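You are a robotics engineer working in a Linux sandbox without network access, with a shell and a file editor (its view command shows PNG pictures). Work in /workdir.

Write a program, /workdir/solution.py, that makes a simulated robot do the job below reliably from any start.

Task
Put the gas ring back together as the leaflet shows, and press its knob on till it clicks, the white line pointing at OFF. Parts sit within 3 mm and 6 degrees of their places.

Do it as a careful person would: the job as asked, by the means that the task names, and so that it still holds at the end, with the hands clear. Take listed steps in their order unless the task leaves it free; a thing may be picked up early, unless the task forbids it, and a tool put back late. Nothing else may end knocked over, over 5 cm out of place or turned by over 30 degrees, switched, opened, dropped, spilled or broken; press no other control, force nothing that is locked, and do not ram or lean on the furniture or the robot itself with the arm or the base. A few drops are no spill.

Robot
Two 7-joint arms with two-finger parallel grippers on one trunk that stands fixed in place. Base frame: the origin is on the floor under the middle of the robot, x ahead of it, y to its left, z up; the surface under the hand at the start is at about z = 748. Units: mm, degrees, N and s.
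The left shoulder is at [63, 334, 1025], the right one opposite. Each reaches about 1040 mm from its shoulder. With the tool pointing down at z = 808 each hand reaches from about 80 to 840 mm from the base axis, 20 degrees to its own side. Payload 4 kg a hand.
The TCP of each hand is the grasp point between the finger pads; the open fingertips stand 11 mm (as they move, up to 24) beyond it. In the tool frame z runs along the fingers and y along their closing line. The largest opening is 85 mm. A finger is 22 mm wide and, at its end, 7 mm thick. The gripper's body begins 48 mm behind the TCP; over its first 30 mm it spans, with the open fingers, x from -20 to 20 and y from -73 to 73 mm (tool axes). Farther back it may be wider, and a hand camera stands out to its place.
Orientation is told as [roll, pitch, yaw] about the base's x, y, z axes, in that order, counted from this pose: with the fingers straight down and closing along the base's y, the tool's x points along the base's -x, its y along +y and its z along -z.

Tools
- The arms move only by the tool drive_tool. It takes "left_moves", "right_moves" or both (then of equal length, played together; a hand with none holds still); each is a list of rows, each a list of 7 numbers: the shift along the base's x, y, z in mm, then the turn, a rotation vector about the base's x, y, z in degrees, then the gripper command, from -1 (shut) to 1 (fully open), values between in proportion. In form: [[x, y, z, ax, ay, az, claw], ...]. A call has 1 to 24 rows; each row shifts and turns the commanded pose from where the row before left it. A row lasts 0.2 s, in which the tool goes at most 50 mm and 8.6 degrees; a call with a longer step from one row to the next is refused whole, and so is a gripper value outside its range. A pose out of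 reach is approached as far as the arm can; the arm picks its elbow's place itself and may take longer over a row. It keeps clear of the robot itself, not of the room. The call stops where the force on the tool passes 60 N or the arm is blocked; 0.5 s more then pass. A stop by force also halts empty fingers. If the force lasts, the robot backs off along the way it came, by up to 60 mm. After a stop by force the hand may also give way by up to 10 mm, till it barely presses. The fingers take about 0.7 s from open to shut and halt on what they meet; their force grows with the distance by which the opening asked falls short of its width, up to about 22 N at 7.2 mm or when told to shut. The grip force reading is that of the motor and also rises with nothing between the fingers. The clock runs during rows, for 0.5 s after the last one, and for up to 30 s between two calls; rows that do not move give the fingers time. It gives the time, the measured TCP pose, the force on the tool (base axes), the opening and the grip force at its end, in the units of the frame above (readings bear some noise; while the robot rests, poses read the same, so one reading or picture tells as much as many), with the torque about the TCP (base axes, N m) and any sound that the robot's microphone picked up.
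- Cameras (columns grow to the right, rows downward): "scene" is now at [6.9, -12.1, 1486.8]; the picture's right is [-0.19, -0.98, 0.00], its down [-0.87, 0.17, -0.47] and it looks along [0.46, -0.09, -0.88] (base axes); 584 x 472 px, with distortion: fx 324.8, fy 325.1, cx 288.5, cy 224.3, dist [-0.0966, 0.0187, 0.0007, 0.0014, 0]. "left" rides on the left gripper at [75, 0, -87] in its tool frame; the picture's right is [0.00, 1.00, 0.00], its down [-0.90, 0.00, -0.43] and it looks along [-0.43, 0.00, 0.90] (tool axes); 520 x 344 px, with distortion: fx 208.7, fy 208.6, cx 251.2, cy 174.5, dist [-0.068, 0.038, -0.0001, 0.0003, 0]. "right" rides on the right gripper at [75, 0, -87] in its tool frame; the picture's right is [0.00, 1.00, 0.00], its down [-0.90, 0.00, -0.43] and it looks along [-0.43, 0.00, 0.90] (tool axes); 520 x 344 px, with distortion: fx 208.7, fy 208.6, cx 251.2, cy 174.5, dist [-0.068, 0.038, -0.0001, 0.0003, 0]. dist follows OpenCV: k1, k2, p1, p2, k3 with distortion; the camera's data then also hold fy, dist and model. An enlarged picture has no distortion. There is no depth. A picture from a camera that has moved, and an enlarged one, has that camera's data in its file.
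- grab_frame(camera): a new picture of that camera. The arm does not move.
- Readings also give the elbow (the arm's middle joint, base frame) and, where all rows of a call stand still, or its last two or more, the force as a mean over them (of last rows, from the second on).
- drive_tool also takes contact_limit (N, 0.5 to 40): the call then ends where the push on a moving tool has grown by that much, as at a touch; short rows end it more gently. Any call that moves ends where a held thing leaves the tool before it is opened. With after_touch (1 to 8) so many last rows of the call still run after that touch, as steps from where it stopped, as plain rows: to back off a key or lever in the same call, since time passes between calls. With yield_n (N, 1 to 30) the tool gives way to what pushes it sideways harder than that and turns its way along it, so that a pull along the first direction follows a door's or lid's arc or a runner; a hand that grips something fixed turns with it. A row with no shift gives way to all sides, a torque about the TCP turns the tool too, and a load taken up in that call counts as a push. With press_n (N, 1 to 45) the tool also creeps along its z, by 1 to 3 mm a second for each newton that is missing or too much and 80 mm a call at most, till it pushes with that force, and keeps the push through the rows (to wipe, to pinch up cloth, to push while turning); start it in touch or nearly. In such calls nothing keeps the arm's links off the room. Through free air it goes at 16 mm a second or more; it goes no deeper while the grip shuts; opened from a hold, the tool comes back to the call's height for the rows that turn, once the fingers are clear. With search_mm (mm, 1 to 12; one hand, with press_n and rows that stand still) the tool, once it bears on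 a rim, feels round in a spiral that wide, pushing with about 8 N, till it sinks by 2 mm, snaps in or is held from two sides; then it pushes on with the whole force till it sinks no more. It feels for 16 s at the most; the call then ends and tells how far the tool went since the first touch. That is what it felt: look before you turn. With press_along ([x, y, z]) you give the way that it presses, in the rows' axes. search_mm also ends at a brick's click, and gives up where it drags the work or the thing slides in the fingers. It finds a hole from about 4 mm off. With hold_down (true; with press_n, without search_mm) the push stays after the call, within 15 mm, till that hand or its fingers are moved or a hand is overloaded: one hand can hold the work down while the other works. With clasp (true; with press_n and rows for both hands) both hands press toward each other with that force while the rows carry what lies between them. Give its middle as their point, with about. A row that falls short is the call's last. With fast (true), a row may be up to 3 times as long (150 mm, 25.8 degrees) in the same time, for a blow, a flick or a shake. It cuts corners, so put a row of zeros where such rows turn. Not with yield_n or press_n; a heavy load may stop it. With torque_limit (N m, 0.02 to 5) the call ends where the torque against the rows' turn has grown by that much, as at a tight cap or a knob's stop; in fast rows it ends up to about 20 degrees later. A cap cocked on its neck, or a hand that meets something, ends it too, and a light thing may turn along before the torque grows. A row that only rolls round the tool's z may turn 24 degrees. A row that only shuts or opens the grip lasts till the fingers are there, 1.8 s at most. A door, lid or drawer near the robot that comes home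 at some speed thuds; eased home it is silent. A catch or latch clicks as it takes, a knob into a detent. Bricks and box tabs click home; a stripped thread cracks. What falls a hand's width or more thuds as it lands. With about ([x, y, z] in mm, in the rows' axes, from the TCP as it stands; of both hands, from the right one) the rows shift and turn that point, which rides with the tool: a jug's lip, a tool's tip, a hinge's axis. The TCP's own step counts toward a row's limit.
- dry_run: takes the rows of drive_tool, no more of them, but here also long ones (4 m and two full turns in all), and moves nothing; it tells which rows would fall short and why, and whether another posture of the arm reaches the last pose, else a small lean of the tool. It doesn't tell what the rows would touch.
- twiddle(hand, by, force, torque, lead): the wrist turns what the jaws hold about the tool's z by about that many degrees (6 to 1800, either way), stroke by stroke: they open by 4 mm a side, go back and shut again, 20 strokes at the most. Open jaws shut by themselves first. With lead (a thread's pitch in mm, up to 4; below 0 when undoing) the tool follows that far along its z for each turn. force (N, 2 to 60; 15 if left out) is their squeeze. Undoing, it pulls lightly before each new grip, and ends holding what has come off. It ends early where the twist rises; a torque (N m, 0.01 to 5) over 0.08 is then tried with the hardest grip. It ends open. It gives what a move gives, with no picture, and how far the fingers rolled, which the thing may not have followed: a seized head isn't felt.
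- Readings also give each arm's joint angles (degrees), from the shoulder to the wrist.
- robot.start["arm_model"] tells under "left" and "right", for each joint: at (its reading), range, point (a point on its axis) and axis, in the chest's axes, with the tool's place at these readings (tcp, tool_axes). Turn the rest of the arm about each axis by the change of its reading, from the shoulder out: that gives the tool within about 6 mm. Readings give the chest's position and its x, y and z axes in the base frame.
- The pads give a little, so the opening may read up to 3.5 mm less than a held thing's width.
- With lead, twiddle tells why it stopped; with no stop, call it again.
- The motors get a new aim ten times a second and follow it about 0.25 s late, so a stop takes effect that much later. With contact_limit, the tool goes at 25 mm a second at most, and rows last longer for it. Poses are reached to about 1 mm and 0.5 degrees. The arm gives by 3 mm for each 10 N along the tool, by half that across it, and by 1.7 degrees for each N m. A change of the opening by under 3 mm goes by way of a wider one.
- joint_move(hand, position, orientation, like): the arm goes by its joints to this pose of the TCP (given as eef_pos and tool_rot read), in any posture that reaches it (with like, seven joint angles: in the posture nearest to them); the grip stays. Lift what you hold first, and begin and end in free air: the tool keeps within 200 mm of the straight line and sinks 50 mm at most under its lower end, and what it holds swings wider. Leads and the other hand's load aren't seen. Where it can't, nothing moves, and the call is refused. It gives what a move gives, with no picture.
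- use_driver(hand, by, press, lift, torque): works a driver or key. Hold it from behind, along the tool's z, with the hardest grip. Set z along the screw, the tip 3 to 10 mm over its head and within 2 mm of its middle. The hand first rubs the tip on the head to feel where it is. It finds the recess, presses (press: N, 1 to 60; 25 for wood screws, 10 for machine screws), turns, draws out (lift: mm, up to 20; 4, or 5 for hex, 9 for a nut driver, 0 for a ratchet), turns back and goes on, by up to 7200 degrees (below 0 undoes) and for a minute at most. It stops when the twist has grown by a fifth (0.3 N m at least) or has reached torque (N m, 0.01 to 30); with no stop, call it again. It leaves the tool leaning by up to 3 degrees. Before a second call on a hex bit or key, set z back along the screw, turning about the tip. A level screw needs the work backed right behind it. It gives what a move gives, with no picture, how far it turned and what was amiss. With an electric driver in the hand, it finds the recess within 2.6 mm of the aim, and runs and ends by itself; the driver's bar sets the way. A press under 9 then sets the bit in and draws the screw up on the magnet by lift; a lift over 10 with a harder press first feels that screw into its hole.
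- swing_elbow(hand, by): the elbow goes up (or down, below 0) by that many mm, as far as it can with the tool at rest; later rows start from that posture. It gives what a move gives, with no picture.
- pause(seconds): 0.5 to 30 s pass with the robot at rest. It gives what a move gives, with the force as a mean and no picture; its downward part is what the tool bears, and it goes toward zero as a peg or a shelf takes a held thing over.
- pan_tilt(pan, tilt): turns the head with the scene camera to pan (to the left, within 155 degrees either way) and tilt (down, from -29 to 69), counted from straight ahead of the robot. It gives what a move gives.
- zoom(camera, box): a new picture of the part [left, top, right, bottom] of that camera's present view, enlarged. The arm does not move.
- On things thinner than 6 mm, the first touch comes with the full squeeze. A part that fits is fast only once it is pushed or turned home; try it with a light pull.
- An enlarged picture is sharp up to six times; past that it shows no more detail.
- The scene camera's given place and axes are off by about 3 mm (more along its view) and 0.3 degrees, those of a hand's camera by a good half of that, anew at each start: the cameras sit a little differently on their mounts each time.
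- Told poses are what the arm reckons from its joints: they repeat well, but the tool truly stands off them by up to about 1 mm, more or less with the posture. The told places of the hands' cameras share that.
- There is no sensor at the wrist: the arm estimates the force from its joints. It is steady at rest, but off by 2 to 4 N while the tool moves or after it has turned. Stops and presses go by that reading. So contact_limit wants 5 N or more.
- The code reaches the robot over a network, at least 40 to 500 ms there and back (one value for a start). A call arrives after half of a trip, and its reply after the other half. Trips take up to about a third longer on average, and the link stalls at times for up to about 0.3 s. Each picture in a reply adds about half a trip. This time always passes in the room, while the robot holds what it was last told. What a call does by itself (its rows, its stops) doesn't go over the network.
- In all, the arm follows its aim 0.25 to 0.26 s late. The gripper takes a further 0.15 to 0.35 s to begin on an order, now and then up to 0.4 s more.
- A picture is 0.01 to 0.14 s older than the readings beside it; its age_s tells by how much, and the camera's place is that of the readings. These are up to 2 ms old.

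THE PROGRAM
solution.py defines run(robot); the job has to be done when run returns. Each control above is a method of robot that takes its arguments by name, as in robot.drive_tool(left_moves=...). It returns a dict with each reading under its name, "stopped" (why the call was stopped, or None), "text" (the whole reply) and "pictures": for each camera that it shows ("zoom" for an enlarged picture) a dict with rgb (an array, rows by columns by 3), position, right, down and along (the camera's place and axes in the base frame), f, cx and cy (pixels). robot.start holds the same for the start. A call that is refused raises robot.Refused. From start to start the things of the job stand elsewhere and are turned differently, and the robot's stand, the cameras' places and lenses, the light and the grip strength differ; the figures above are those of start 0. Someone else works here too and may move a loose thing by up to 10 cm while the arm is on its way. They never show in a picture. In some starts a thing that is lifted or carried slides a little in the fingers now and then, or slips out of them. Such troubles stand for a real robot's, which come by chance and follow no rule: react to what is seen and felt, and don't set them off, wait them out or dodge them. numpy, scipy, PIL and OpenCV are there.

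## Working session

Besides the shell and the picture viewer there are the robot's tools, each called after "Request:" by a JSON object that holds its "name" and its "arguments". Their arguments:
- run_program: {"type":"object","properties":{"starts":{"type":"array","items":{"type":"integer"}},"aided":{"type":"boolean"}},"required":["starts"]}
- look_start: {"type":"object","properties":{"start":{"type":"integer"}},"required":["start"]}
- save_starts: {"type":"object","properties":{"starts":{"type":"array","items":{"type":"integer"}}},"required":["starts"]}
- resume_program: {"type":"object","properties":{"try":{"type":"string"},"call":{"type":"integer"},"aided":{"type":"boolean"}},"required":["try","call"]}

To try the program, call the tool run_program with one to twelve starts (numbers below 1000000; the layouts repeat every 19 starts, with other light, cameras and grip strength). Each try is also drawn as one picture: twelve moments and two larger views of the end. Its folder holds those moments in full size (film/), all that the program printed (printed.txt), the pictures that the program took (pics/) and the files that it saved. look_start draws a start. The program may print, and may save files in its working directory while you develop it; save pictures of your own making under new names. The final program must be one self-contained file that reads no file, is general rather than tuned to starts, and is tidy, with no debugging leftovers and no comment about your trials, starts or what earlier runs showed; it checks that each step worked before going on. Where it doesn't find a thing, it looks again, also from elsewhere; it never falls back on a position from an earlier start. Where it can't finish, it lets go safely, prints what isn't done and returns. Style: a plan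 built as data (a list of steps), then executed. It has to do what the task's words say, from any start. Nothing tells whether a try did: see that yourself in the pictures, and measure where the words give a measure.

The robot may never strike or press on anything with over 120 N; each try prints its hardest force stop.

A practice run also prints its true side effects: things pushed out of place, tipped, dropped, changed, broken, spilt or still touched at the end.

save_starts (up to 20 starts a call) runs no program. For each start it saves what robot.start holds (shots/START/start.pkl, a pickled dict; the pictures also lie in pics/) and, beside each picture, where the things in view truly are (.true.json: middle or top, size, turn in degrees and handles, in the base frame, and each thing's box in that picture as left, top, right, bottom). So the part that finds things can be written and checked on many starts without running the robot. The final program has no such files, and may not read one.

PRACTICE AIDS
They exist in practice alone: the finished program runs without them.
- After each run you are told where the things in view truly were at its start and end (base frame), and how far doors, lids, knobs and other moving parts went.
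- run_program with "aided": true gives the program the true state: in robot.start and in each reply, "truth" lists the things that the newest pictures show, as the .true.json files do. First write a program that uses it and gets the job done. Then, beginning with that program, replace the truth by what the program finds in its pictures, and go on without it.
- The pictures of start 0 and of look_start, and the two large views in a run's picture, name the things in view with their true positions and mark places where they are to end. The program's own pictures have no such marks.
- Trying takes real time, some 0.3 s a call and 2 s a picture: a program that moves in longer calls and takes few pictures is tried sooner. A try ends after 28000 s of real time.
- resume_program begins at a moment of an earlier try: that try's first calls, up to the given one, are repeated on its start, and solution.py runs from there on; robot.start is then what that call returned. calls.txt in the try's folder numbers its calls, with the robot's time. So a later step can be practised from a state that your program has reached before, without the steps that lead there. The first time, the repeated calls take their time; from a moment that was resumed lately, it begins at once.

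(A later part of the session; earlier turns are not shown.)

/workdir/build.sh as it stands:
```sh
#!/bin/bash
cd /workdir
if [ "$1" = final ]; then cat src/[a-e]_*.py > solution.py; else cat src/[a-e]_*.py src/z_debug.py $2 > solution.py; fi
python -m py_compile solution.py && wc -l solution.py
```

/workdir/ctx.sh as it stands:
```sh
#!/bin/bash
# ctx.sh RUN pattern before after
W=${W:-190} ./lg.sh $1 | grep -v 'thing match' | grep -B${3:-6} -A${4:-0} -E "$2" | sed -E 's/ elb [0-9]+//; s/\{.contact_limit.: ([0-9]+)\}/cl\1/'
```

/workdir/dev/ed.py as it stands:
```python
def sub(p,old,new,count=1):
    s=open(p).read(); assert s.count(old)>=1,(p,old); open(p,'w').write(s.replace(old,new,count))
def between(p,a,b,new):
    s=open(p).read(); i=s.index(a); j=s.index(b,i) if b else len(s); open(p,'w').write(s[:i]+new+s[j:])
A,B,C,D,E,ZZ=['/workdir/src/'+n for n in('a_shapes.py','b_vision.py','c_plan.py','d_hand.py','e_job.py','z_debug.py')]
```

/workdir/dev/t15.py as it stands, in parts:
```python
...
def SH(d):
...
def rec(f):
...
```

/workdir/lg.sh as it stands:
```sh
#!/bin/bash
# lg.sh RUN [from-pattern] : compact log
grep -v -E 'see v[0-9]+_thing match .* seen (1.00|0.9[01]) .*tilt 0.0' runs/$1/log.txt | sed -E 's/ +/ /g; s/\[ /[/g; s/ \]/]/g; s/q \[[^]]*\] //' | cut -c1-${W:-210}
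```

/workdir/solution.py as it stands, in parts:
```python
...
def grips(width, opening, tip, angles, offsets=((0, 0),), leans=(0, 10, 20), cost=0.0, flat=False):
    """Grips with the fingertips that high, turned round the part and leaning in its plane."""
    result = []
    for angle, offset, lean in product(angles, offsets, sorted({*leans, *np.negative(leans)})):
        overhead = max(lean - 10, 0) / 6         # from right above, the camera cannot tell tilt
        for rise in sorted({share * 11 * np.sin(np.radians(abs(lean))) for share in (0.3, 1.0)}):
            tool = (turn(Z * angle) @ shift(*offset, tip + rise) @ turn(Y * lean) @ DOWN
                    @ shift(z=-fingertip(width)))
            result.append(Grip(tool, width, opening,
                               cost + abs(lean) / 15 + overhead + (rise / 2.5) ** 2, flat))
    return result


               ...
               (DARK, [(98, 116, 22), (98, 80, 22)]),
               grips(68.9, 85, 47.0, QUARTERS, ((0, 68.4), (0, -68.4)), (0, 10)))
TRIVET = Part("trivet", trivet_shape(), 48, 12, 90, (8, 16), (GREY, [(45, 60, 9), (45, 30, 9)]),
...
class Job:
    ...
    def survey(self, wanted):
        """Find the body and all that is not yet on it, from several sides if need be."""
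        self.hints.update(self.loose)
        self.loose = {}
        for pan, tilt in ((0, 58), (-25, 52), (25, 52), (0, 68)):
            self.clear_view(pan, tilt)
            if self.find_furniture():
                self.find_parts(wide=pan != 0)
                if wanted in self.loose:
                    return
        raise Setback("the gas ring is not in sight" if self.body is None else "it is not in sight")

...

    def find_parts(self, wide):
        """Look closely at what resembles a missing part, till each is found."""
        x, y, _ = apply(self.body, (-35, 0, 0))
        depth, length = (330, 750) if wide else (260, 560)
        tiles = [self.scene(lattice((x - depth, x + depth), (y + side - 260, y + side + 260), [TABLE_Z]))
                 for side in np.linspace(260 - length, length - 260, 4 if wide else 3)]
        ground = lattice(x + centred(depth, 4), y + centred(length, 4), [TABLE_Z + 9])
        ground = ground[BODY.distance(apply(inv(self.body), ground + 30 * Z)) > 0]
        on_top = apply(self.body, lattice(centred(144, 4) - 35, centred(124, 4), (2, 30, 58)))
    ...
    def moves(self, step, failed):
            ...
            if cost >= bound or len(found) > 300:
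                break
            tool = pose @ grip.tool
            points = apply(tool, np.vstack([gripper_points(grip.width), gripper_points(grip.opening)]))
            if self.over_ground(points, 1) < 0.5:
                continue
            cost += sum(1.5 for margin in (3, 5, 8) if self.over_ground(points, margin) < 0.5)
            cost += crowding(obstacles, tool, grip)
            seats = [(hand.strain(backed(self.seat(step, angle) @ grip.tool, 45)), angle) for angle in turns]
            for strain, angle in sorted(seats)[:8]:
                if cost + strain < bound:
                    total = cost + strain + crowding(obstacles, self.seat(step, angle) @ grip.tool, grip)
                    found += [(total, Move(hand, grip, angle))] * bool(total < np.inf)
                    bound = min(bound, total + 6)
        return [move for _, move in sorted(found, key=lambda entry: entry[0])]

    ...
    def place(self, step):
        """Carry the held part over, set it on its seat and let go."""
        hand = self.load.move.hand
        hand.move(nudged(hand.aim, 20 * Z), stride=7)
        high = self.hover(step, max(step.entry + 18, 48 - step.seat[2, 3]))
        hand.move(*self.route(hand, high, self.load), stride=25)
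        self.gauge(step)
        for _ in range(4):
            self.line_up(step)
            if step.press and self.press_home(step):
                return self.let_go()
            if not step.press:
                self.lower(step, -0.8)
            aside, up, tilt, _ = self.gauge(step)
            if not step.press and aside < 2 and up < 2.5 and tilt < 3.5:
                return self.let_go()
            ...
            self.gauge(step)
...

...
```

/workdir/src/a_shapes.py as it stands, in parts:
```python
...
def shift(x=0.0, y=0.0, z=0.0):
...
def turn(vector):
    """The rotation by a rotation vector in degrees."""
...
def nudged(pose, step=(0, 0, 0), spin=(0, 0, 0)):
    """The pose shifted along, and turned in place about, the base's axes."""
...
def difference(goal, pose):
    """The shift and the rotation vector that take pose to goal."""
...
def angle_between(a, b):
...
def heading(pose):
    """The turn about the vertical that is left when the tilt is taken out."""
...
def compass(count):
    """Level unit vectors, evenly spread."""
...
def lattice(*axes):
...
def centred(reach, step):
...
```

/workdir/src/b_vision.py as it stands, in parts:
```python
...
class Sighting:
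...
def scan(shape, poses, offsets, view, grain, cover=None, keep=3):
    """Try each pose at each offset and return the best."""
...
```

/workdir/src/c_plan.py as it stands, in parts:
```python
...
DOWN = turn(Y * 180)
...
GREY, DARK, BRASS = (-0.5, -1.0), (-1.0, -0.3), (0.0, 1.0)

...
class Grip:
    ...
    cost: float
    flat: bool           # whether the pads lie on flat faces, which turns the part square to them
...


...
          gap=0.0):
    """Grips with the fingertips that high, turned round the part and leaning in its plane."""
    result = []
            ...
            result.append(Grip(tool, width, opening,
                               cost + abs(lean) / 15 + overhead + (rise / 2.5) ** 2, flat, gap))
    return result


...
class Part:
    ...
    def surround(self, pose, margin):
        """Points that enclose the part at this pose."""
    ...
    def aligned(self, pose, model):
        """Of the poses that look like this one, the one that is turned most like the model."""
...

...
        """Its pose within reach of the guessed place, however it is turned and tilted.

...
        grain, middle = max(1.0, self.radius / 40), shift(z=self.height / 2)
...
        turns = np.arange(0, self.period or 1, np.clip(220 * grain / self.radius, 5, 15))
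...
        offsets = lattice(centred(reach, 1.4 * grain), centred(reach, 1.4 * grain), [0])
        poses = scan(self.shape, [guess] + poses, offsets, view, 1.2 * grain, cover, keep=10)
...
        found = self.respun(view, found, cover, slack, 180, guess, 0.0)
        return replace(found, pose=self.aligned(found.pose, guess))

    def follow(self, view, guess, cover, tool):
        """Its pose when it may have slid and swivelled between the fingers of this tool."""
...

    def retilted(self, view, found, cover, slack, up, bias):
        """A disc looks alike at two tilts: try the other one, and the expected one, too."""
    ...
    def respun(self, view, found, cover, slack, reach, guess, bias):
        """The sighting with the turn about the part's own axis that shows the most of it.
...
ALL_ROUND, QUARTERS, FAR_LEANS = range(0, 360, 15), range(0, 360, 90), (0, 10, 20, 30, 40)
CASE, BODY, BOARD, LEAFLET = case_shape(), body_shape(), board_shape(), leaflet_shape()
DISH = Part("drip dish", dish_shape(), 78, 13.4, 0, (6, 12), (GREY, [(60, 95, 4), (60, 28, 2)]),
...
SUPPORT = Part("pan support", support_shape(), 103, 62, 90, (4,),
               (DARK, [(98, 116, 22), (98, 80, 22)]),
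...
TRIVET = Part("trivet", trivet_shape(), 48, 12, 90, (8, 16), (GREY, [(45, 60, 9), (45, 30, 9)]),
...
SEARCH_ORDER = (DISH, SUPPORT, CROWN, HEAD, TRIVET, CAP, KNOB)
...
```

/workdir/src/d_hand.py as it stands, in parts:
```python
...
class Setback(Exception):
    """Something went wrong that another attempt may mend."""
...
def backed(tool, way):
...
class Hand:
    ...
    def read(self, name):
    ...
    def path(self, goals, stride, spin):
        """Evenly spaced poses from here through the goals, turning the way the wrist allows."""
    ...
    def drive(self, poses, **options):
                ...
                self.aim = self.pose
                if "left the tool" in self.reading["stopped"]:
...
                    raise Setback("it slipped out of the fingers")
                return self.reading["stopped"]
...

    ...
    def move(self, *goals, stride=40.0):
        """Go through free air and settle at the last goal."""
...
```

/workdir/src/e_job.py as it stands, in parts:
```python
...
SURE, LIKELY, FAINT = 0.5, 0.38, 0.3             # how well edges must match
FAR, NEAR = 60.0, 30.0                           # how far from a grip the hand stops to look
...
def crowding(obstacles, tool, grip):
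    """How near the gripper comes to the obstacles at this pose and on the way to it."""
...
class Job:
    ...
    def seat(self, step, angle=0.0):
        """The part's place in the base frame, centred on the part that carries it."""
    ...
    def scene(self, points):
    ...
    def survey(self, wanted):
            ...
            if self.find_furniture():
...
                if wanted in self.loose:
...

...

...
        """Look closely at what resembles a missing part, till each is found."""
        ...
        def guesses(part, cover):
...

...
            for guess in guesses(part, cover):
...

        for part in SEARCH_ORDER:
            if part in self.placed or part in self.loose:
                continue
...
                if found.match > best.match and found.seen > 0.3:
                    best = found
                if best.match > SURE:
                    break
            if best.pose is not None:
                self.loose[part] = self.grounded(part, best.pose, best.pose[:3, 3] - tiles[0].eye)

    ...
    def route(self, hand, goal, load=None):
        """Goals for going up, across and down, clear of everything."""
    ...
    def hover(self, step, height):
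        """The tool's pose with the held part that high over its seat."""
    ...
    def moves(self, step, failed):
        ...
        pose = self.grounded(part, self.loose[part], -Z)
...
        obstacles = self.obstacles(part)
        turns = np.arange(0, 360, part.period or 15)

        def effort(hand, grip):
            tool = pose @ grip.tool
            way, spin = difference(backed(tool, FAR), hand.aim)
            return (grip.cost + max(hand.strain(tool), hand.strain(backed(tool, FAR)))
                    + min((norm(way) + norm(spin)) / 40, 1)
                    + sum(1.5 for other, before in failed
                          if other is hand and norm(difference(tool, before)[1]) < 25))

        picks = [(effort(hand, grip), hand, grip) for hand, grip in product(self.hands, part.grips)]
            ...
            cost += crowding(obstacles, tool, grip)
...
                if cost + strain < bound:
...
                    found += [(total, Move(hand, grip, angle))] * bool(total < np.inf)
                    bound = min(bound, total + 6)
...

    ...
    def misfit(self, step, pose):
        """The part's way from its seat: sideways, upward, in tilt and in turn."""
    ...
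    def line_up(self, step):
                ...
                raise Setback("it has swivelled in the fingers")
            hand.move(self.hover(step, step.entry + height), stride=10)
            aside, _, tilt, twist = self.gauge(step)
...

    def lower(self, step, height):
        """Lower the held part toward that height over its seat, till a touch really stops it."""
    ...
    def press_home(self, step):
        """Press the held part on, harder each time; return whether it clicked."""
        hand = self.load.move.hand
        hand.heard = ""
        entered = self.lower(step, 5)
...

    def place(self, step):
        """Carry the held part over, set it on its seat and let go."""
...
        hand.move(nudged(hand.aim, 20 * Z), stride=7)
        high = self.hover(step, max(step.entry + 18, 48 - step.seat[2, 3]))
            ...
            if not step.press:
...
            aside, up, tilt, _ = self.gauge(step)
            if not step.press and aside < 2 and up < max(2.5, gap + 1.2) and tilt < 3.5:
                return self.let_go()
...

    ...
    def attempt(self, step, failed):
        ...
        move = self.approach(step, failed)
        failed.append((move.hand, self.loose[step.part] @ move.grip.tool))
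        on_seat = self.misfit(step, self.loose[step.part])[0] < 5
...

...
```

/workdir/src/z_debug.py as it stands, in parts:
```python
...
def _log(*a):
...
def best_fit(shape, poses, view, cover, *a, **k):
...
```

```bash
cd /workdir && python - <<'EOF'
exec(open('/workdir/dev/ed.py').read())
sub(C,"""    flat: bool           # whether the pads lie on flat faces, which turns the part square to them
""","""    flat: bool           # whether the pads lie on flat faces, which turns the part square to them
    gap: float           # how far over its seat the part is when the fingers can go no lower
""")
between(C,"def grips(","    \"\"\"Grips with","""def grips(width, opening, tip, angles, offsets=((0, 0),), leans=(0, 10, 20), cost=0.0, flat=False,
          gap=0.0):
""")
sub(C,"(rise / 2.5) ** 2, flat))","(rise / 2.5) ** 2, flat, gap))")
sub(C,"""               grips(68.9, 85, 47.0, QUARTERS, ((0, 68.4), (0, -68.4)), (0, 10)))""",
"""               grips(68.9, 85, 42.0, QUARTERS, ((0, 68.4), (0, -68.4)), (0, 10), gap=3.6)
               + grips(68.9, 85, 45.6, QUARTERS, ((0, 68.4), (0, -68.4)), (0,), cost=8))""")
between(C,"    def locate(","    def follow(",'''    def locate(self, view, guess, cover, reach, depth=4.0, propped=False):
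        """Its pose within reach of the guessed place, however it is turned and tilted.

        A propped part leans on something, and so lies steeper and higher than the guess."""
        grain, middle = max(1.0, self.radius / 40), shift(z=self.height / 2)
        slack, bias = (10, 10, depth, 10, 10, 10), 0.0 if propped else 0.0015
        turns = np.arange(0, self.period or 1, np.clip(220 * grain / self.radius, 5, 15))
        tilts = [way * tilt for tilt in (STEEP_TILTS if propped else (0, *self.tilts))
                 for way in compass(tilt // 2 + 3 if tilt else 1)]
        place = (guess @ middle)[:3, 3]
        rise = propped * 0.8 * self.radius * (view.eye - place) / (view.eye - place)[2]
        poses = [shift(*place + rise * np.sin(np.radians(norm(tilt)))) @ turn(tilt)
                 @ turn(Z * angle) @ inv(middle) for tilt, angle in product(tilts, turns)]
        offsets = lattice(centred(reach, 1.4 * grain), centred(reach, 1.4 * grain), [0])
        poses = scan(self.shape, [guess] + poses, offsets, view, 1.2 * grain, cover, keep=10)
        found = best_fit(self.shape, [guess] + poses, view, cover, 1.3 * grain, slack, Z, bias)
        found = self.retilted(view, found, cover, slack, Z, bias)
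        found = self.respun(view, found, cover, slack, 180, guess, 0.0)
        return replace(found, pose=self.aligned(found.pose, guess))

''')
sub(C,"""GREY, DARK, BRASS =""","""STEEP_TILTS = (8, 15, 22, 29, 36)
GREY, DARK, BRASS =""")
sub(E,"""        for part in SEARCH_ORDER:
            if part in self.placed or part in self.loose:
                continue
            cover, best = self.obstacles(), Sighting(None, LIKELY, 0, 0)
            for guess in guesses(part, cover):
                found = part.locate(self.scene(part.surround(guess, 32)), guess, cover, 15)
                if found.match > best.match and found.seen > 0.3:
                    best = found
                if best.match > SURE:
                    break
""","""        def sightings(part, cover):
            for guess in guesses(part, cover):
                yield part.locate(self.scene(part.surround(guess, 32)), guess, cover, 15)
            for guess in guesses(part, cover) if part is wanted else ():
                reach = 15 + part.radius / 3
                view = self.scene(part.surround(guess, 17 + reach))
                yield part.locate(view, guess, cover, reach, depth=12, propped=True)

        for part in SEARCH_ORDER:
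            if part in self.placed or part in self.loose:
                continue
            best = Sighting(None, LIKELY, 0, 0)
            for found in sightings(part, self.obstacles()):
                if found.match > best.match and found.seen > 0.3:
                    best = found
                if best.match > SURE:
                    break
""")
sub(E,"def find_parts(self, wide):","def find_parts(self, wanted, wide):")
sub(E,"self.find_parts(wide=pan != 0)","self.find_parts(wanted, wide=pan != 0)")
sub(E,"""        obstacles = self.obstacles(part)
        turns =""","""        aside, up, _, _ = self.misfit(step, pose)
        if aside < 8:
            pose = nudged(pose, Z * max(-up, 0))         # it cannot lie deeper than its seat
        obstacles = self.obstacles(part)
        turns =""")
sub(E,"""            seats = [(hand.strain(backed(self.seat(step, angle) @ grip.tool, 45)), angle) for angle in turns]
            for strain, angle in sorted(seats)[:8]:
                if cost + strain < bound:
                    total = cost + strain + crowding(obstacles, self.seat(step, angle) @ grip.tool, grip)
""","""            ends = {angle: self.seat(step, angle) @ shift(z=grip.gap) @ grip.tool for angle in turns}
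            strains = sorted((hand.strain(backed(ends[angle], 45)), angle) for angle in turns)
            for strain, angle in strains[:8]:
                if cost + strain < bound:
                    total = cost + strain + crowding(obstacles, ends[angle], grip)
""")
sub(E,"""        hand = self.load.move.hand
        hand.move(nudged(hand.aim, 20 * Z), stride=7)""","""        hand, gap = self.load.move.hand, self.load.move.grip.gap
        hand.move(nudged(hand.aim, 20 * Z), stride=7)""")
sub(E,"self.lower(step, -0.8)","self.lower(step, gap - 0.8)")
sub(E,"aside < 2 and up < 2.5 and tilt < 3.5","aside < 2 and up < max(2.5, gap + 1.2) and tilt < 3.5")
sub(D,"""                if "left the tool" in self.reading["stopped"]:
""","""                if "left the tool" in self.reading["stopped"]:
                    self.reading = self.robot.pause(seconds=1)
""")
EOF
cat > dev/t20.py <<'EOF'
exec(open('/workdir/dev/t15.py').read().split("if __name__")[0])
for n in list(range(84,90))+list(range(131,136))+list(range(150,156))+[166,167,180,181,182]:
    f=glob.glob(f'/workdir/runs/013_start17/dbg/v{n:03d}_locate_pan*.pkl')[0]
    d,v,c=rec(f); t=time.process_time()
    r=SUPPORT.locate(v,d['guess'],c,15+103/3,12,True)
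    print(n,d['guess'][:3,3],f"old {d['match']:.2f} new {r.match:.2f} seen {r.seen:.2f}",r.pose[:3,3],f"yaw {heading(r.pose):.0f} tilt {angle_between(r.pose[:3,2],Z):.1f} cpu {time.process_time()-t:.1f}",flush=True)
EOF
python dev/t20.py
```

```text
84 [604.04 322.64 758.88] old 0.10 new 0.74 seen 1.00 [584.25 248.78 796.37] yaw -20 tilt 25.9 cpu 3.2
85 [594.05 287.76 757.  ] old 0.28 new 0.74 seen 1.00 [583.96 248.47 796.61] yaw -20 tilt 25.8 cpu 2.3
86 [654.05 237.76 757.  ] old 0.12 new 0.74 seen 0.95 [583.56 248.39 796.92] yaw -20 tilt 25.9 cpu 2.1
87 [627.39 255.09 757.  ] old 0.22 new 0.74 seen 1.00 [583.69 248.54 796.81] yaw -20 tilt 25.9 cpu 2.2
88 [590.05 249.76 757.  ] old 0.21 new 0.74 seen 1.00 [584.24 248.61 796.44] yaw -20 tilt 25.8 cpu 2.1
89 [450.05 257.76 757.  ] old 0.11 new 0.11 seen 0.76 [454.82 205.   803.27] yaw 1 tilt 40.9 cpu 2.3
131 [587.38 249.36 792.29] old 0.26 new 0.70 seen 0.99 [602.72 232.24 796.99] yaw -22 tilt 18.6 cpu 2.3
132 [642.95 258.71 757.  ] old 0.41 new 0.67 seen 0.99 [602.41 232.17 797.06] yaw -22 tilt 18.7 cpu 2.2
133 [617.62 245.37 757.  ] old 0.35 new 0.67 seen 0.99 [602.62 232.34 796.82] yaw -22 tilt 18.7 cpu 2.1
134 [627.62 281.37 757.  ] old 0.26 new 0.67 seen 0.99 [602.5  232.1  797.18] yaw -22 tilt 18.6 cpu 2.2
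135 [643.62 225.37 757.  ] old 0.20 new 0.67 seen 0.99 [602.5  232.28 796.95] yaw -22 tilt 18.7 cpu 2.0
150 [606.43 233.8  791.31] old 0.12 new 0.69 seen 0.97 [612.88 178.62 798.7 ] yaw 13 tilt 25.9 cpu 2.2
151 [669.4  213.85 757.  ] old 0.21 new 0.68 seen 0.97 [612.54 178.27 799.14] yaw 13 tilt 25.9 cpu 2.1
152 [655.4  239.85 757.  ] old 0.14 new 0.69 seen 0.96 [611.85 178.03 799.68] yaw 13 tilt 25.9 cpu 2.2
153 [503.4  -62.15 757.  ] old 0.11 new 0.12 seen 0.85 [463.01 -59.13 795.4 ] yaw -0 tilt 20.4 cpu 2.1
154 [609.4  -62.15 757.  ] old 0.10 new 0.14 seen 0.70 [642.33 -62.42 771.31] yaw 1 tilt 7.2 cpu 2.0
155 [313.4  103.85 757.  ] old 0.05 new 0.09 seen 0.96 [324.83  93.2  840.69] yaw -9 tilt 35.2 cpu 2.3
166 [606.43 233.8  791.31] old 0.09 new 0.71 seen 0.96 [614.61 179.54 800.32] yaw 13 tilt 25.9 cpu 2.2
167 [672.82 217.17 757.  ] old 0.19 new 0.70 seen 0.96 [615.15 179.8  799.77] yaw 13 tilt 25.9 cpu 2.0
180 [606.43 233.8  791.31] old 0.11 new 0.69 seen 0.88 [610.46 176.94 796.6 ] yaw 14 tilt 25.9 cpu 2.2
181 [649.4  234.35 757.  ] old 0.15 new 0.68 seen 0.97 [610.22 176.86 796.82] yaw 14 tilt 26.0 cpu 2.3
182 [666.2  209.95 757.  ] old 0.22 new 0.68 seen 0.97 [609.7  176.56 797.37] yaw 14 tilt 26.0 cpu 2.1
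```

```bash
cd /workdir && ./build.sh
```

```text
1612 solution.py
```

Request:
{"name": "run_program", "arguments": {"starts": [17,30,23,24,27,28,33,34]}}

```text
start 17: the program ran to its end; ended at 414 s after 277 calls; force stops 0; side effects: none; picture: runs/017_start17/film.png
truly, at the start (base frame, mm): gas ring body middle [554.0, 66.0, 807.0], turned -89.0 degrees; drip dish middle [631.0, -168.0, 767.0], turned -89.0 degrees; burner head middle [585.0, -319.0, 770.0], turned 108.0 degrees; flame crown middle [505.0, -346.0, 756.0], turned -4.0 degrees; burner cap middle [421.0, 269.0, 766.0], turned 104.0 degrees; pan support middle [600.0, 326.0, 791.0], turned -89.0 degrees; coffee pot trivet middle [462.0, -209.0, 766.0], turned 114.0 degrees; gas knob middle [382.0, 350.0, 774.0], turned -81.0 degrees; beech pastry board middle [552.0, 66.0, 754.0], turned -89.0 degrees
truly, at the end (base frame, mm): gas ring body middle [554.0, 66.0, 807.0], turned -89.0 degrees; drip dish middle [580.0, 66.0, 828.0], turned -62.0 degrees; burner head middle [581.0, 58.0, 840.0], turned -88.0 degrees; flame crown middle [581.0, 66.0, 853.0], turned -12.0 degrees; burner cap middle [580.0, 66.0, 862.0], turned 59.0 degrees; pan support middle [581.0, 67.0, 852.0], turned -179.0 degrees; coffee pot trivet middle [581.0, 67.0, 881.0], turned 91.0 degrees; gas knob middle [434.0, 64.0, 837.0], turned -89.0 degrees
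flame crown: it slipped out of the fingers
The gas ring is put together.

start 30: the program ran to its end; ended at 365 s after 311 calls; force stops 0; side effects: none; picture: runs/017_start30/film.png
truly, at the start (base frame, mm): gas ring body middle [498.0, 3.0, 807.0], turned -92.0 degrees; drip dish middle [564.0, -234.0, 767.0], turned -92.0 degrees; burner head middle [329.0, -411.0, 759.0], turned -27.0 degrees; flame crown middle [402.0, -304.0, 768.0], turned -155.0 degrees; burner cap middle [361.0, 297.0, 765.0], turned -7.0 degrees; pan support middle [556.0, 261.0, 791.0], turned -92.0 degrees; coffee pot trivet middle [372.0, -186.0, 766.0], turned -10.0 degrees; gas knob middle [373.0, 381.0, 774.0], turned -122.0 degrees; beech pastry board middle [496.0, 3.0, 754.0], turned -92.0 degrees
truly, at the end (base frame, mm): gas ring body middle [498.0, 3.0, 807.0], turned -92.0 degrees; drip dish middle [526.0, 3.0, 828.0], turned -62.0 degrees; burner head middle [525.0, -6.0, 840.0], turned -91.0 degrees; flame crown middle [525.0, 2.0, 853.0], turned -145.0 degrees; burner cap middle [526.0, 2.0, 862.0], turned -178.0 degrees; pan support middle [525.0, 3.0, 852.0], turned -92.0 degrees; coffee pot trivet middle [526.0, 3.0, 881.0], turned 88.0 degrees; gas knob middle [378.0, 7.0, 837.0], turned -92.0 degrees
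burner cap: it slipped out of the fingers
The gas ring is put together.

start 23: the program ran to its end; ended at 290 s after 243 calls; force stops 0; side effects: none; picture: runs/017_start23/film.png
truly, at the start (base frame, mm): gas ring body middle [518.0, -41.0, 807.0], turned 87.0 degrees; drip dish middle [621.0, -387.0, 767.0], turned 76.0 degrees; burner head middle [426.0, -374.0, 771.0], turned 101.0 degrees; flame crown middle [406.0, -479.0, 756.0], turned -105.0 degrees; burner cap middle [434.0, 174.0, 766.0], turned 83.0 degrees; pan support middle [614.0, 297.0, 785.0], turned -99.0 degrees; coffee pot trivet middle [444.0, -263.0, 766.0], turned -91.0 degrees; gas knob middle [434.0, 317.0, 774.0], turned -70.0 degrees; beech pastry board middle [542.0, -57.0, 754.0], turned -91.0 degrees
truly, at the end (base frame, mm): gas ring body middle [518.0, -41.0, 807.0], turned 87.0 degrees; drip dish middle [491.0, -40.0, 828.0], turned 116.0 degrees; burner head middle [492.0, -31.0, 840.0], turned 87.0 degrees; flame crown middle [491.0, -39.0, 853.0], turned -33.0 degrees; burner cap middle [492.0, -38.0, 862.0], turned 64.0 degrees; pan support middle [491.0, -40.0, 852.0], turned -93.0 degrees; coffee pot trivet middle [491.0, -40.0, 881.0], turned -93.0 degrees; gas knob middle [638.0, -48.0, 837.0], turned 87.0 degrees
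flame crown: it is not where it was
The gas ring is put together.

start 24: the program ran to its end; ended at 329 s after 215 calls; force stops 0; side effects: none; picture: runs/017_start24/film.png
truly, at the start (base frame, mm): gas ring body middle [481.0, 122.0, 807.0], turned -90.0 degrees; drip dish middle [572.0, -133.0, 767.0], turned -16.0 degrees; burner head middle [394.0, -192.0, 771.0], turned -94.0 degrees; flame crown middle [346.0, -287.0, 756.0], turned 121.0 degrees; burner cap middle [361.0, 352.0, 766.0], turned -81.0 degrees; pan support middle [532.0, 382.0, 791.0], turned -90.0 degrees; coffee pot trivet middle [384.0, -86.0, 766.0], turned -90.0 degrees; gas knob middle [360.0, 449.0, 774.0], turned 54.0 degrees; beech pastry board middle [479.0, 122.0, 754.0], turned -90.0 degrees
truly, at the end (base frame, mm): gas ring body middle [481.0, 122.0, 807.0], turned -90.0 degrees; drip dish middle [509.0, 121.0, 828.0], turned 12.0 degrees; burner head middle [508.0, 114.0, 840.0], turned -88.0 degrees; flame crown middle [509.0, 123.0, 853.0], turned 166.0 degrees; burner cap middle [509.0, 123.0, 862.0], turned -112.0 degrees; pan support middle [508.0, 121.0, 852.0], turned -90.0 degrees; coffee pot trivet middle [508.0, 122.0, 881.0], turned 0.0 degrees; gas knob middle [361.0, 122.0, 837.0], turned -90.0 degrees
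The gas ring is put together.

start 27: the program ran to its end; ended at 291 s after 211 calls; force stops 0; side effects: none; picture: runs/017_start27/film.png
truly, at the start (base frame, mm): gas ring body middle [606.0, 41.0, 807.0], turned -90.0 degrees; drip dish middle [677.0, -194.0, 767.0], turned -90.0 degrees; burner head middle [490.0, -273.0, 771.0], turned 57.0 degrees; flame crown middle [510.0, -377.0, 756.0], turned -42.0 degrees; burner cap middle [449.0, 287.0, 766.0], turned -8.0 degrees; pan support middle [657.0, 301.0, 791.0], turned -90.0 degrees; coffee pot trivet middle [508.0, -166.0, 766.0], turned -90.0 degrees; gas knob middle [424.0, 355.0, 769.0], turned -98.0 degrees; beech pastry board middle [604.0, 41.0, 754.0], turned -90.0 degrees
truly, at the end (base frame, mm): gas ring body middle [606.0, 41.0, 807.0], turned -90.0 degrees; drip dish middle [633.0, 41.0, 828.0], turned -76.0 degrees; burner head middle [634.0, 32.0, 840.0], turned -90.0 degrees; flame crown middle [634.0, 40.0, 853.0], turned -57.0 degrees; burner cap middle [635.0, 40.0, 862.0], turned -38.0 degrees; pan support middle [633.0, 41.0, 852.0], turned -90.0 degrees; coffee pot trivet middle [634.0, 40.0, 881.0], turned -90.0 degrees; gas knob middle [486.0, 42.0, 837.0], turned -90.0 degrees
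The gas ring is put together.

start 28: the program ran to its end; ended at 309 s after 265 calls; force stops 0; side effects: none; picture: runs/017_start28/film.png
truly, at the start (base frame, mm): gas ring body middle [590.0, 55.0, 807.0], turned -89.0 degrees; drip dish middle [669.0, -178.0, 767.0], turned -89.0 degrees; burner head middle [472.0, -255.0, 771.0], turned 90.0 degrees; flame crown middle [426.0, -150.0, 768.0], turned 133.0 degrees; burner cap middle [433.0, 269.0, 766.0], turned 176.0 degrees; pan support middle [619.0, 408.0, 791.0], turned -31.0 degrees; coffee pot trivet middle [520.0, -363.0, 761.0], turned 90.0 degrees; gas knob middle [438.0, 357.0, 774.0], turned 69.0 degrees; beech pastry board middle [588.0, 55.0, 754.0], turned -89.0 degrees
truly, at the end (base frame, mm): gas ring body middle [590.0, 55.0, 807.0], turned -89.0 degrees; drip dish middle [616.0, 57.0, 828.0], turned -72.0 degrees; burner head middle [618.0, 48.0, 840.0], turned -88.0 degrees; flame crown middle [618.0, 56.0, 853.0], turned 170.0 degrees; burner cap middle [619.0, 56.0, 862.0], turned 148.0 degrees; pan support middle [617.0, 57.0, 852.0], turned 1.0 degrees; coffee pot trivet middle [617.0, 56.0, 881.0], turned 91.0 degrees; gas knob middle [470.0, 52.0, 837.0], turned -88.0 degrees
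flame crown: it is not where it was
The gas ring is put together.

start 33: the program ran to its end; ended at 287 s after 221 calls; force stops 0; side effects: none; picture: runs/017_start33/film.png
truly, at the start (base frame, mm): gas ring body middle [438.0, 7.0, 807.0], turned -89.0 degrees; drip dish middle [513.0, -228.0, 767.0], turned -89.0 degrees; burner head middle [406.0, -396.0, 766.0], turned 89.0 degrees; flame crown middle [286.0, -385.0, 765.0], turned 78.0 degrees; burner cap middle [440.0, 179.0, 766.0], turned 85.0 degrees; pan support middle [493.0, 353.0, 785.0], turned 103.0 degrees; coffee pot trivet middle [343.0, -202.0, 766.0], turned -89.0 degrees; gas knob middle [320.0, 269.0, 774.0], turned -102.0 degrees; beech pastry board middle [436.0, 7.0, 754.0], turned -89.0 degrees; gas ring leaflet middle [772.0, -5.0, 881.0], turned -81.0 degrees
truly, at the end (base frame, mm): gas ring body middle [438.0, 7.0, 807.0], turned -89.0 degrees; drip dish middle [464.0, 7.0, 828.0], turned -60.0 degrees; burner head middle [465.0, -1.0, 840.0], turned -89.0 degrees; flame crown middle [466.0, 8.0, 853.0], turned -130.0 degrees; burner cap middle [466.0, 8.0, 862.0], turned 116.0 degrees; pan support middle [464.0, 7.0, 852.0], turned 91.0 degrees; coffee pot trivet middle [464.0, 8.0, 881.0], turned 0.0 degrees; gas knob middle [318.0, 5.0, 837.0], turned -89.0 degrees
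The gas ring is put together.

start 34: the program ran to its end; ended at 296 s after 264 calls; force stops 0; side effects: none; picture: runs/017_start34/film.png
truly, at the start (base frame, mm): gas ring body middle [447.0, -98.0, 807.0], turned -91.0 degrees; drip dish middle [516.0, -334.0, 767.0], turned -91.0 degrees; burner head middle [437.0, -494.0, 767.0], turned 91.0 degrees; flame crown middle [283.0, -474.0, 766.0], turned 161.0 degrees; burner cap middle [325.0, 301.0, 761.0], turned -57.0 degrees; pan support middle [501.0, 161.0, 791.0], turned -91.0 degrees; coffee pot trivet middle [336.0, -366.0, 766.0], turned 101.0 degrees; gas knob middle [265.0, 193.0, 768.0], turned -159.0 degrees; beech pastry board middle [445.0, -98.0, 754.0], turned -91.0 degrees; gas ring leaflet middle [757.0, -99.0, 881.0], turned -90.0 degrees
truly, at the end (base frame, mm): gas ring body middle [447.0, -98.0, 807.0], turned -91.0 degrees; drip dish middle [474.0, -98.0, 828.0], turned -63.0 degrees; burner head middle [474.0, -107.0, 840.0], turned -91.0 degrees; flame crown middle [475.0, -99.0, 853.0], turned 26.0 degrees; burner cap middle [475.0, -99.0, 862.0], turned -74.0 degrees; pan support middle [474.0, -99.0, 852.0], turned -91.0 degrees; coffee pot trivet middle [475.0, -98.0, 881.0], turned 179.0 degrees; gas knob middle [327.0, -96.0, 837.0], turned -90.0 degrees; linen box middle [525.0, 852.0, 770.0], turned -90.0 degrees
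burner head: it slipped out of the fingers
The gas ring is put together.
```

```bash
cd /workdir && for r in runs/017_start*; do echo -n "$(basename $r): "; W=220 ./lg.sh $(basename $r) | sed -n '/MOVE pan support/,/MOVE trivet/p' | grep -E 'misfit (gauge|check)|contact_limit.: 8' | sed -E 's/.*misfit ([a-z]+) ([a-z_]+) pan support (.*)/\2\3/; s/.*F \[[^,]*, [^,]*, ([^]]*)\] w ([0-9.]+).*elb [0-9]+ ?(.{0,12}).*/F\1 \3/' | tr '\n' ' '; echo; done
```

```text
017_start17: place[3.87 39.26 3.4 0.16] line_up[0.36 11.03 0.2 0.08] F-4.7  place[0.42 2.82 0.24 0.08] attempt[0.5 0.38 0.25 0.] 
017_start23: place[1.67 48.45 0.1 0.17] line_up[0.52 10.23 0.29 0.19] F-5.6  place[0.8 2.41 0.55 0.14] attempt[0.96 -0.19 0.6 0.08] 
017_start24: place[0.41 48.59 0.78 0.33] line_up[0.25 10.73 0.41 0.16] F-3.1  place[0.52 3.65 0.45 0.07] attempt[0.53 0.11 0.64 0.02] 
017_start27: place[0.32 48.11 0.72 0.23] line_up[0.4 10.58 0.42 0.09] F-5.1  place[0.57 3.03 0.35 0.03] attempt[0.23 0.04 1.09 0.04] 
017_start28: place[2.18 47.74 0.32 0.02] line_up[0.88 10.52 0.15 0.14] line_up[1.39 8.94 0.16 0.08] line_up[0.06 6.82 0.36 0.05] F-6.1  place[0.8 3.03 0.21 0.13] attempt[0.6 -0.3 0.58 0.12] 
017_start30: place[2.54 48.05 0.97 0.05] line_up[0.69 11. 0.21 0.12] line_up[0.71 9.12 0.2 0.14] line_up[0.73 7.19 0.19 0.11] line_up[0.05 6.67 0.18 0.11] F-4.9  place[0.73 2.77 0.13 0.28] attempt[0.51 -0.04 0.93 0.03] 
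017_start33: place[1.25 48.26 0.12 0.15] line_up[0.28 11.2 0.36 0.11] F-5.4  place[0.56 2.94 0.19 0.13] attempt[0.43 0.08 0.73 0.08] 
017_start34: place[0.7 48.84 0.47 0.45] line_up[0.27 10.48 0.35 0.26] F-5.4  place[0.7 2.38 0.36 0.27] attempt[0.51 0.05 1.03 0.03] 
```

```bash
cd /workdir && for r in 017_start17 017_start30 017_start34 013_start18 013_start25 013_start32; do echo "== $r"; W=165 ./ctx.sh $r 'SETBACK it slipped' 4 0 | grep -v '^--' | sed -E 's/err \[[^]]*\] \[[^]]*\] //'; done
```

```text
== 017_start17
[149.3] r 8 cl10 at [505.35 -341.54 771.85] F [0.0, -0.7, 1.6] w 70.7 tw -81 
[149.3] see v048_follow_flame_crown match 0.71 seen 1.00 [505.35 -345.24 748.45] yaw -0.0 tilt 0.3 d [0.04 0.21 0.05] [-0.15 -0.25 0.]
[152.1] r 1 at [505.44 -341.67 772.25] F [0.1, -0.7, 0.6] w 58.0 tw -81 
[153.6] r 3 at [505.54 -342.17 792.15] F [0.1, -1.2, -2.2] w 58.0 tw -81 
[153.6] SETBACK it slipped out of the fingers
== 017_start30
[185.5] l 8 cl10 at [359.43 298.26 781.06] F [-0.4, 0.5, -0.2] w 70.8 tw -8 
[185.5] see v060_follow_burner_cap match 0.84 seen 1.00 [359.84 297.87 759.49] yaw 0.0 tilt 0.2 d [0.17 -0.5 0.11] [-0.06 -0.2 0.]
[187.9] l 1 at [359.75 298.11 781.4] F [-1.0, 0.4, 0.3] w 56.5 tw -8 
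[189.3] l 3 at [359.45 298.21 801.3] F [-1.2, 0.5, -1.9] w 56.5 tw -8 
[189.3] SETBACK it slipped out of the fingers
== 017_start34
[68.3] r 8 cl10 at [437.49 -501.58 781.66] F [0.7, -0.6, -0.4] w 70.7 tw 118 
[68.3] see v026_follow_burner_head match 0.63 seen 1.00 [437.41 -499.94 756.25] yaw 91.1 tilt 14.0 d [0.05 -0.25 -0.05] [-0.08 0.02 0.03]
[70.3] r 1 at [437.21 -502.47 781.74] F [0.0, -0.5, -0.9] w 55.9 tw 118 
[71.5] r 3 at [437.01 -502.27 801.54] F [0.8, -1.3, -1.3] w 44.8 tw 118 
[71.5] SETBACK it slipped out of the fingers
== 013_start18
[125.2] l 8 cl10 at [368.92 -279.36 779.68] F [-0.3, 0.4, -0.3] w 71.2 tw -21 
[125.2] see v041_follow_flame_crown match 0.68 seen 1.00 [375.69 -278.14 756.63] yaw 0.0 tilt 19.6 d [-0.06 -0.04 -0.21] [-0.29 0.1 -0.07]
[128.4] l 1 at [368.75 -279.36 779.63] F [-0.6, 1.1, 1.7] w 58.0 tw -21 
[129.6] l 3 at [368.35 -279.26 799.73] F [-0.7, 0.8, -0.6] w 58.0 tw -21 
[129.6] SETBACK it slipped out of the fingers
== 013_start25
[160.7] r 8 cl10 at [349.53 -273.16 778.95] F [2.0, -1.6, -0.8] w 71.0 tw -35 
[160.7] see v045_follow_flame_crown match 0.73 seen 1.00 [346.55 -265.58 756.11] yaw 0.0 tilt 13.5 d [0.12 -0.33 0.2] [-0.12 -0. -0.]
[163.9] r 1 at [349.77 -273.04 779.45] F [2.3, -0.8, -0.2] w 58.1 tw -35 
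[165.6] r 3 at [349.17 -273.54 799.15] F [3.1, -0.5, -2.5] w 58.1 tw -36 
[165.6] SETBACK it slipped out of the fingers
== 013_start32
[49.9] l 8 cl10 at [540.81 -74.98 787.3] F [1.0, -1.3, -0.6] w 20.0 tw -65 
[49.9] see v015_follow_drip_dish match 0.68 seen 0.68 [614.76 -94.55 757.34] yaw 0.0 tilt 0.2 d [0.08 0.11 0.35] [0.08 0.08 0.]
[52.1] l 1 at [541.09 -75.07 788.04] F [0.3, -0.9, -0.9] w 4.0 tw -65 
[53.5] l 3 at [540.89 -74.97 808.74] F [0.5, -1.5, -2.5] w 4.0 tw -65 
[53.5] SETBACK it slipped out of the fingers
[208.3] l 8 cl10 at [395.5 357.34 779.99] F [1.5, -2.2, 0.1] w 70.4 tw -4 
[208.3] see v067_follow_burner_cap match 0.85 seen 1.00 [395.13 357.5 758.6] yaw -0.0 tilt 0.5 d [0.17 -0.01 0.27] [0.14 -0.32 -0.]
[210.7] l 1 at [395.89 357.49 780.49] F [0.4, -1.7, 0.4] w 56.0 tw -4 
[212.1] l 3 at [396.09 357.79 801.19] F [0.9, -1.1, -1.0] w 56.0 tw -4 
[212.1] SETBACK it slipped out of the fingers
[315.1] l 8 cl10 at [444.44 -49.24 786.64] F [0.5, 0.9, 1.3] w 19.2 tw -45 
[315.1] see v108_follow_trivet match 0.58 seen 0.87 [444.27 -67.74 758.19] yaw 0.4 tilt 0.8 d [0.35 -0.16 0.17] [-0.42 0.23 0.09]
[317.5] l 1 at [444.7 -49.24 785.82] F [0.4, 1.6, 1.6] w 6.0 tw -45 
[318.9] l 3 at [444.5 -49.44 807.22] F [-0.1, 1.1, -3.0] w 6.0 tw -45 
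[318.9] SETBACK it slipped out of the fingers
[349.9] l 8 cl10 at [425.91 -65.88 786.5] F [1.8, 0.8, 0.6] w 18.8 tw 50 
[349.9] see v116_follow_trivet match 0.64 seen 0.86 [444.88 -64.66 758.68] yaw 3.5 tilt 0.2 d [0.36 0.46 0.47] [-0.6 -0.6 0.91]
[352.4] l 1 at [426.14 -65.76 786.92] F [0.8, 0.9, 0.7] w 6.0 tw 50 
[353.8] l 3 at [425.54 -65.46 807.22] F [1.2, -0.9, -2.4] w 6.0 tw 50 
[353.8] SETBACK it slipped out of the fingers
```

```bash
cd /workdir && python - <<'EOF'
exec(open('/workdir/dev/ed.py').read())
sub(C,"""               grips(68.9, 85, 42.0, QUARTERS, ((0, 68.4), (0, -68.4)), (0, 10), gap=3.6)
               + grips(68.9, 85, 45.6, QUARTERS, ((0, 68.4), (0, -68.4)), (0,), cost=8))""",
"""               grips(68.9, 85, 42.0, QUARTERS, ALONG_AN_ARM, (0, 10), gap=3.6)
               + grips(68.9, 85, 39.0, QUARTERS, ALONG_AN_ARM, (0, 10), cost=1, gap=6.6)
               + grips(68.9, 85, 45.6, QUARTERS, ALONG_AN_ARM, (0,), cost=8))""")
sub(C,"CASE, BODY, BOARD","ALONG_AN_ARM = ((0, 68.4), (0, -68.4))\nCASE, BODY, BOARD")
sub(E,"""            way, spin = difference(backed(tool, FAR), hand.aim)
            return (grip.cost + max(hand.strain(tool), hand.strain(backed(tool, FAR)))
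                    + min((norm(way) + norm(spin)) / 40, 1)
                    + sum(1.5 for other, before in failed
                          if other is hand and norm(difference(tool, before)[1]) < 25))
""","""            way, spin = difference(backed(tool, FAR), hand.aim)
            repeats = sum((move.hand is hand and norm(difference(tool, before)[1]) < 25)
                          + (move.grip.gap == grip.gap) for move, before in failed)
            return (grip.cost + max(hand.strain(tool), hand.strain(backed(tool, FAR)))
                    + min((norm(way) + norm(spin)) / 40, 1) + 1.5 * repeats)
""")
sub(E,"failed.append((move.hand, self.loose","failed.append((move, self.loose")
sub(E,"hand.move(self.hover(step, step.entry + height), stride=10)","hand.move(self.hover(step, max(step.entry, grip.gap) + height), stride=10)")
EOF
cat > dev/inject.py <<'EOF'

# ---- fault injection: let each part go once in mid-carry
_rng = np.random.default_rng(); _DROPPED = set()
_place = Job.place
def _faulty(self, step):
    if step.part in _DROPPED or _rng.random() > _CHANCE.get(step.part.name, 0.6):
        _DROPPED.add(step.part)
        return _place(self, step)
    _DROPPED.add(step.part)
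    hand = self.load.move.hand
    hand.move(nudged(hand.aim, 20 * Z), stride=7)
    high = self.hover(step, max(step.entry + 18, 48 - step.seat[2, 3]))
    poses = hand.path(self.route(hand, high, self.load), 25, 7.5)
    k = int(_rng.integers(1, max(2, min(len(poses) - 4, 18))))
    rows = hand.rows(poses)[:k + 4]
    for row in rows[k:]: row[6] = float(min((self.load.move.grip.width + 14) / 42.5 - 1, 1))
    hand.reading = self.robot.drive_tool(**{f"{hand.side}_moves": rows})
    hand.opening = self.load.move.grip.width + 14; hand.aim = hand.pose
    _log('INJECT', step.part.name, k, len(poses), (poses[min(k + 2, len(poses) - 1)] @ self.load.held)[:3, 3], hand.reading.get('heard'))
    raise Setback('injected drop')
Job.place = _faulty
_CHANCE = {'knob': 1.0, 'pan support': 0.7}
EOF
./build.sh dev dev/inject.py
```

```text
1636 solution.py
```

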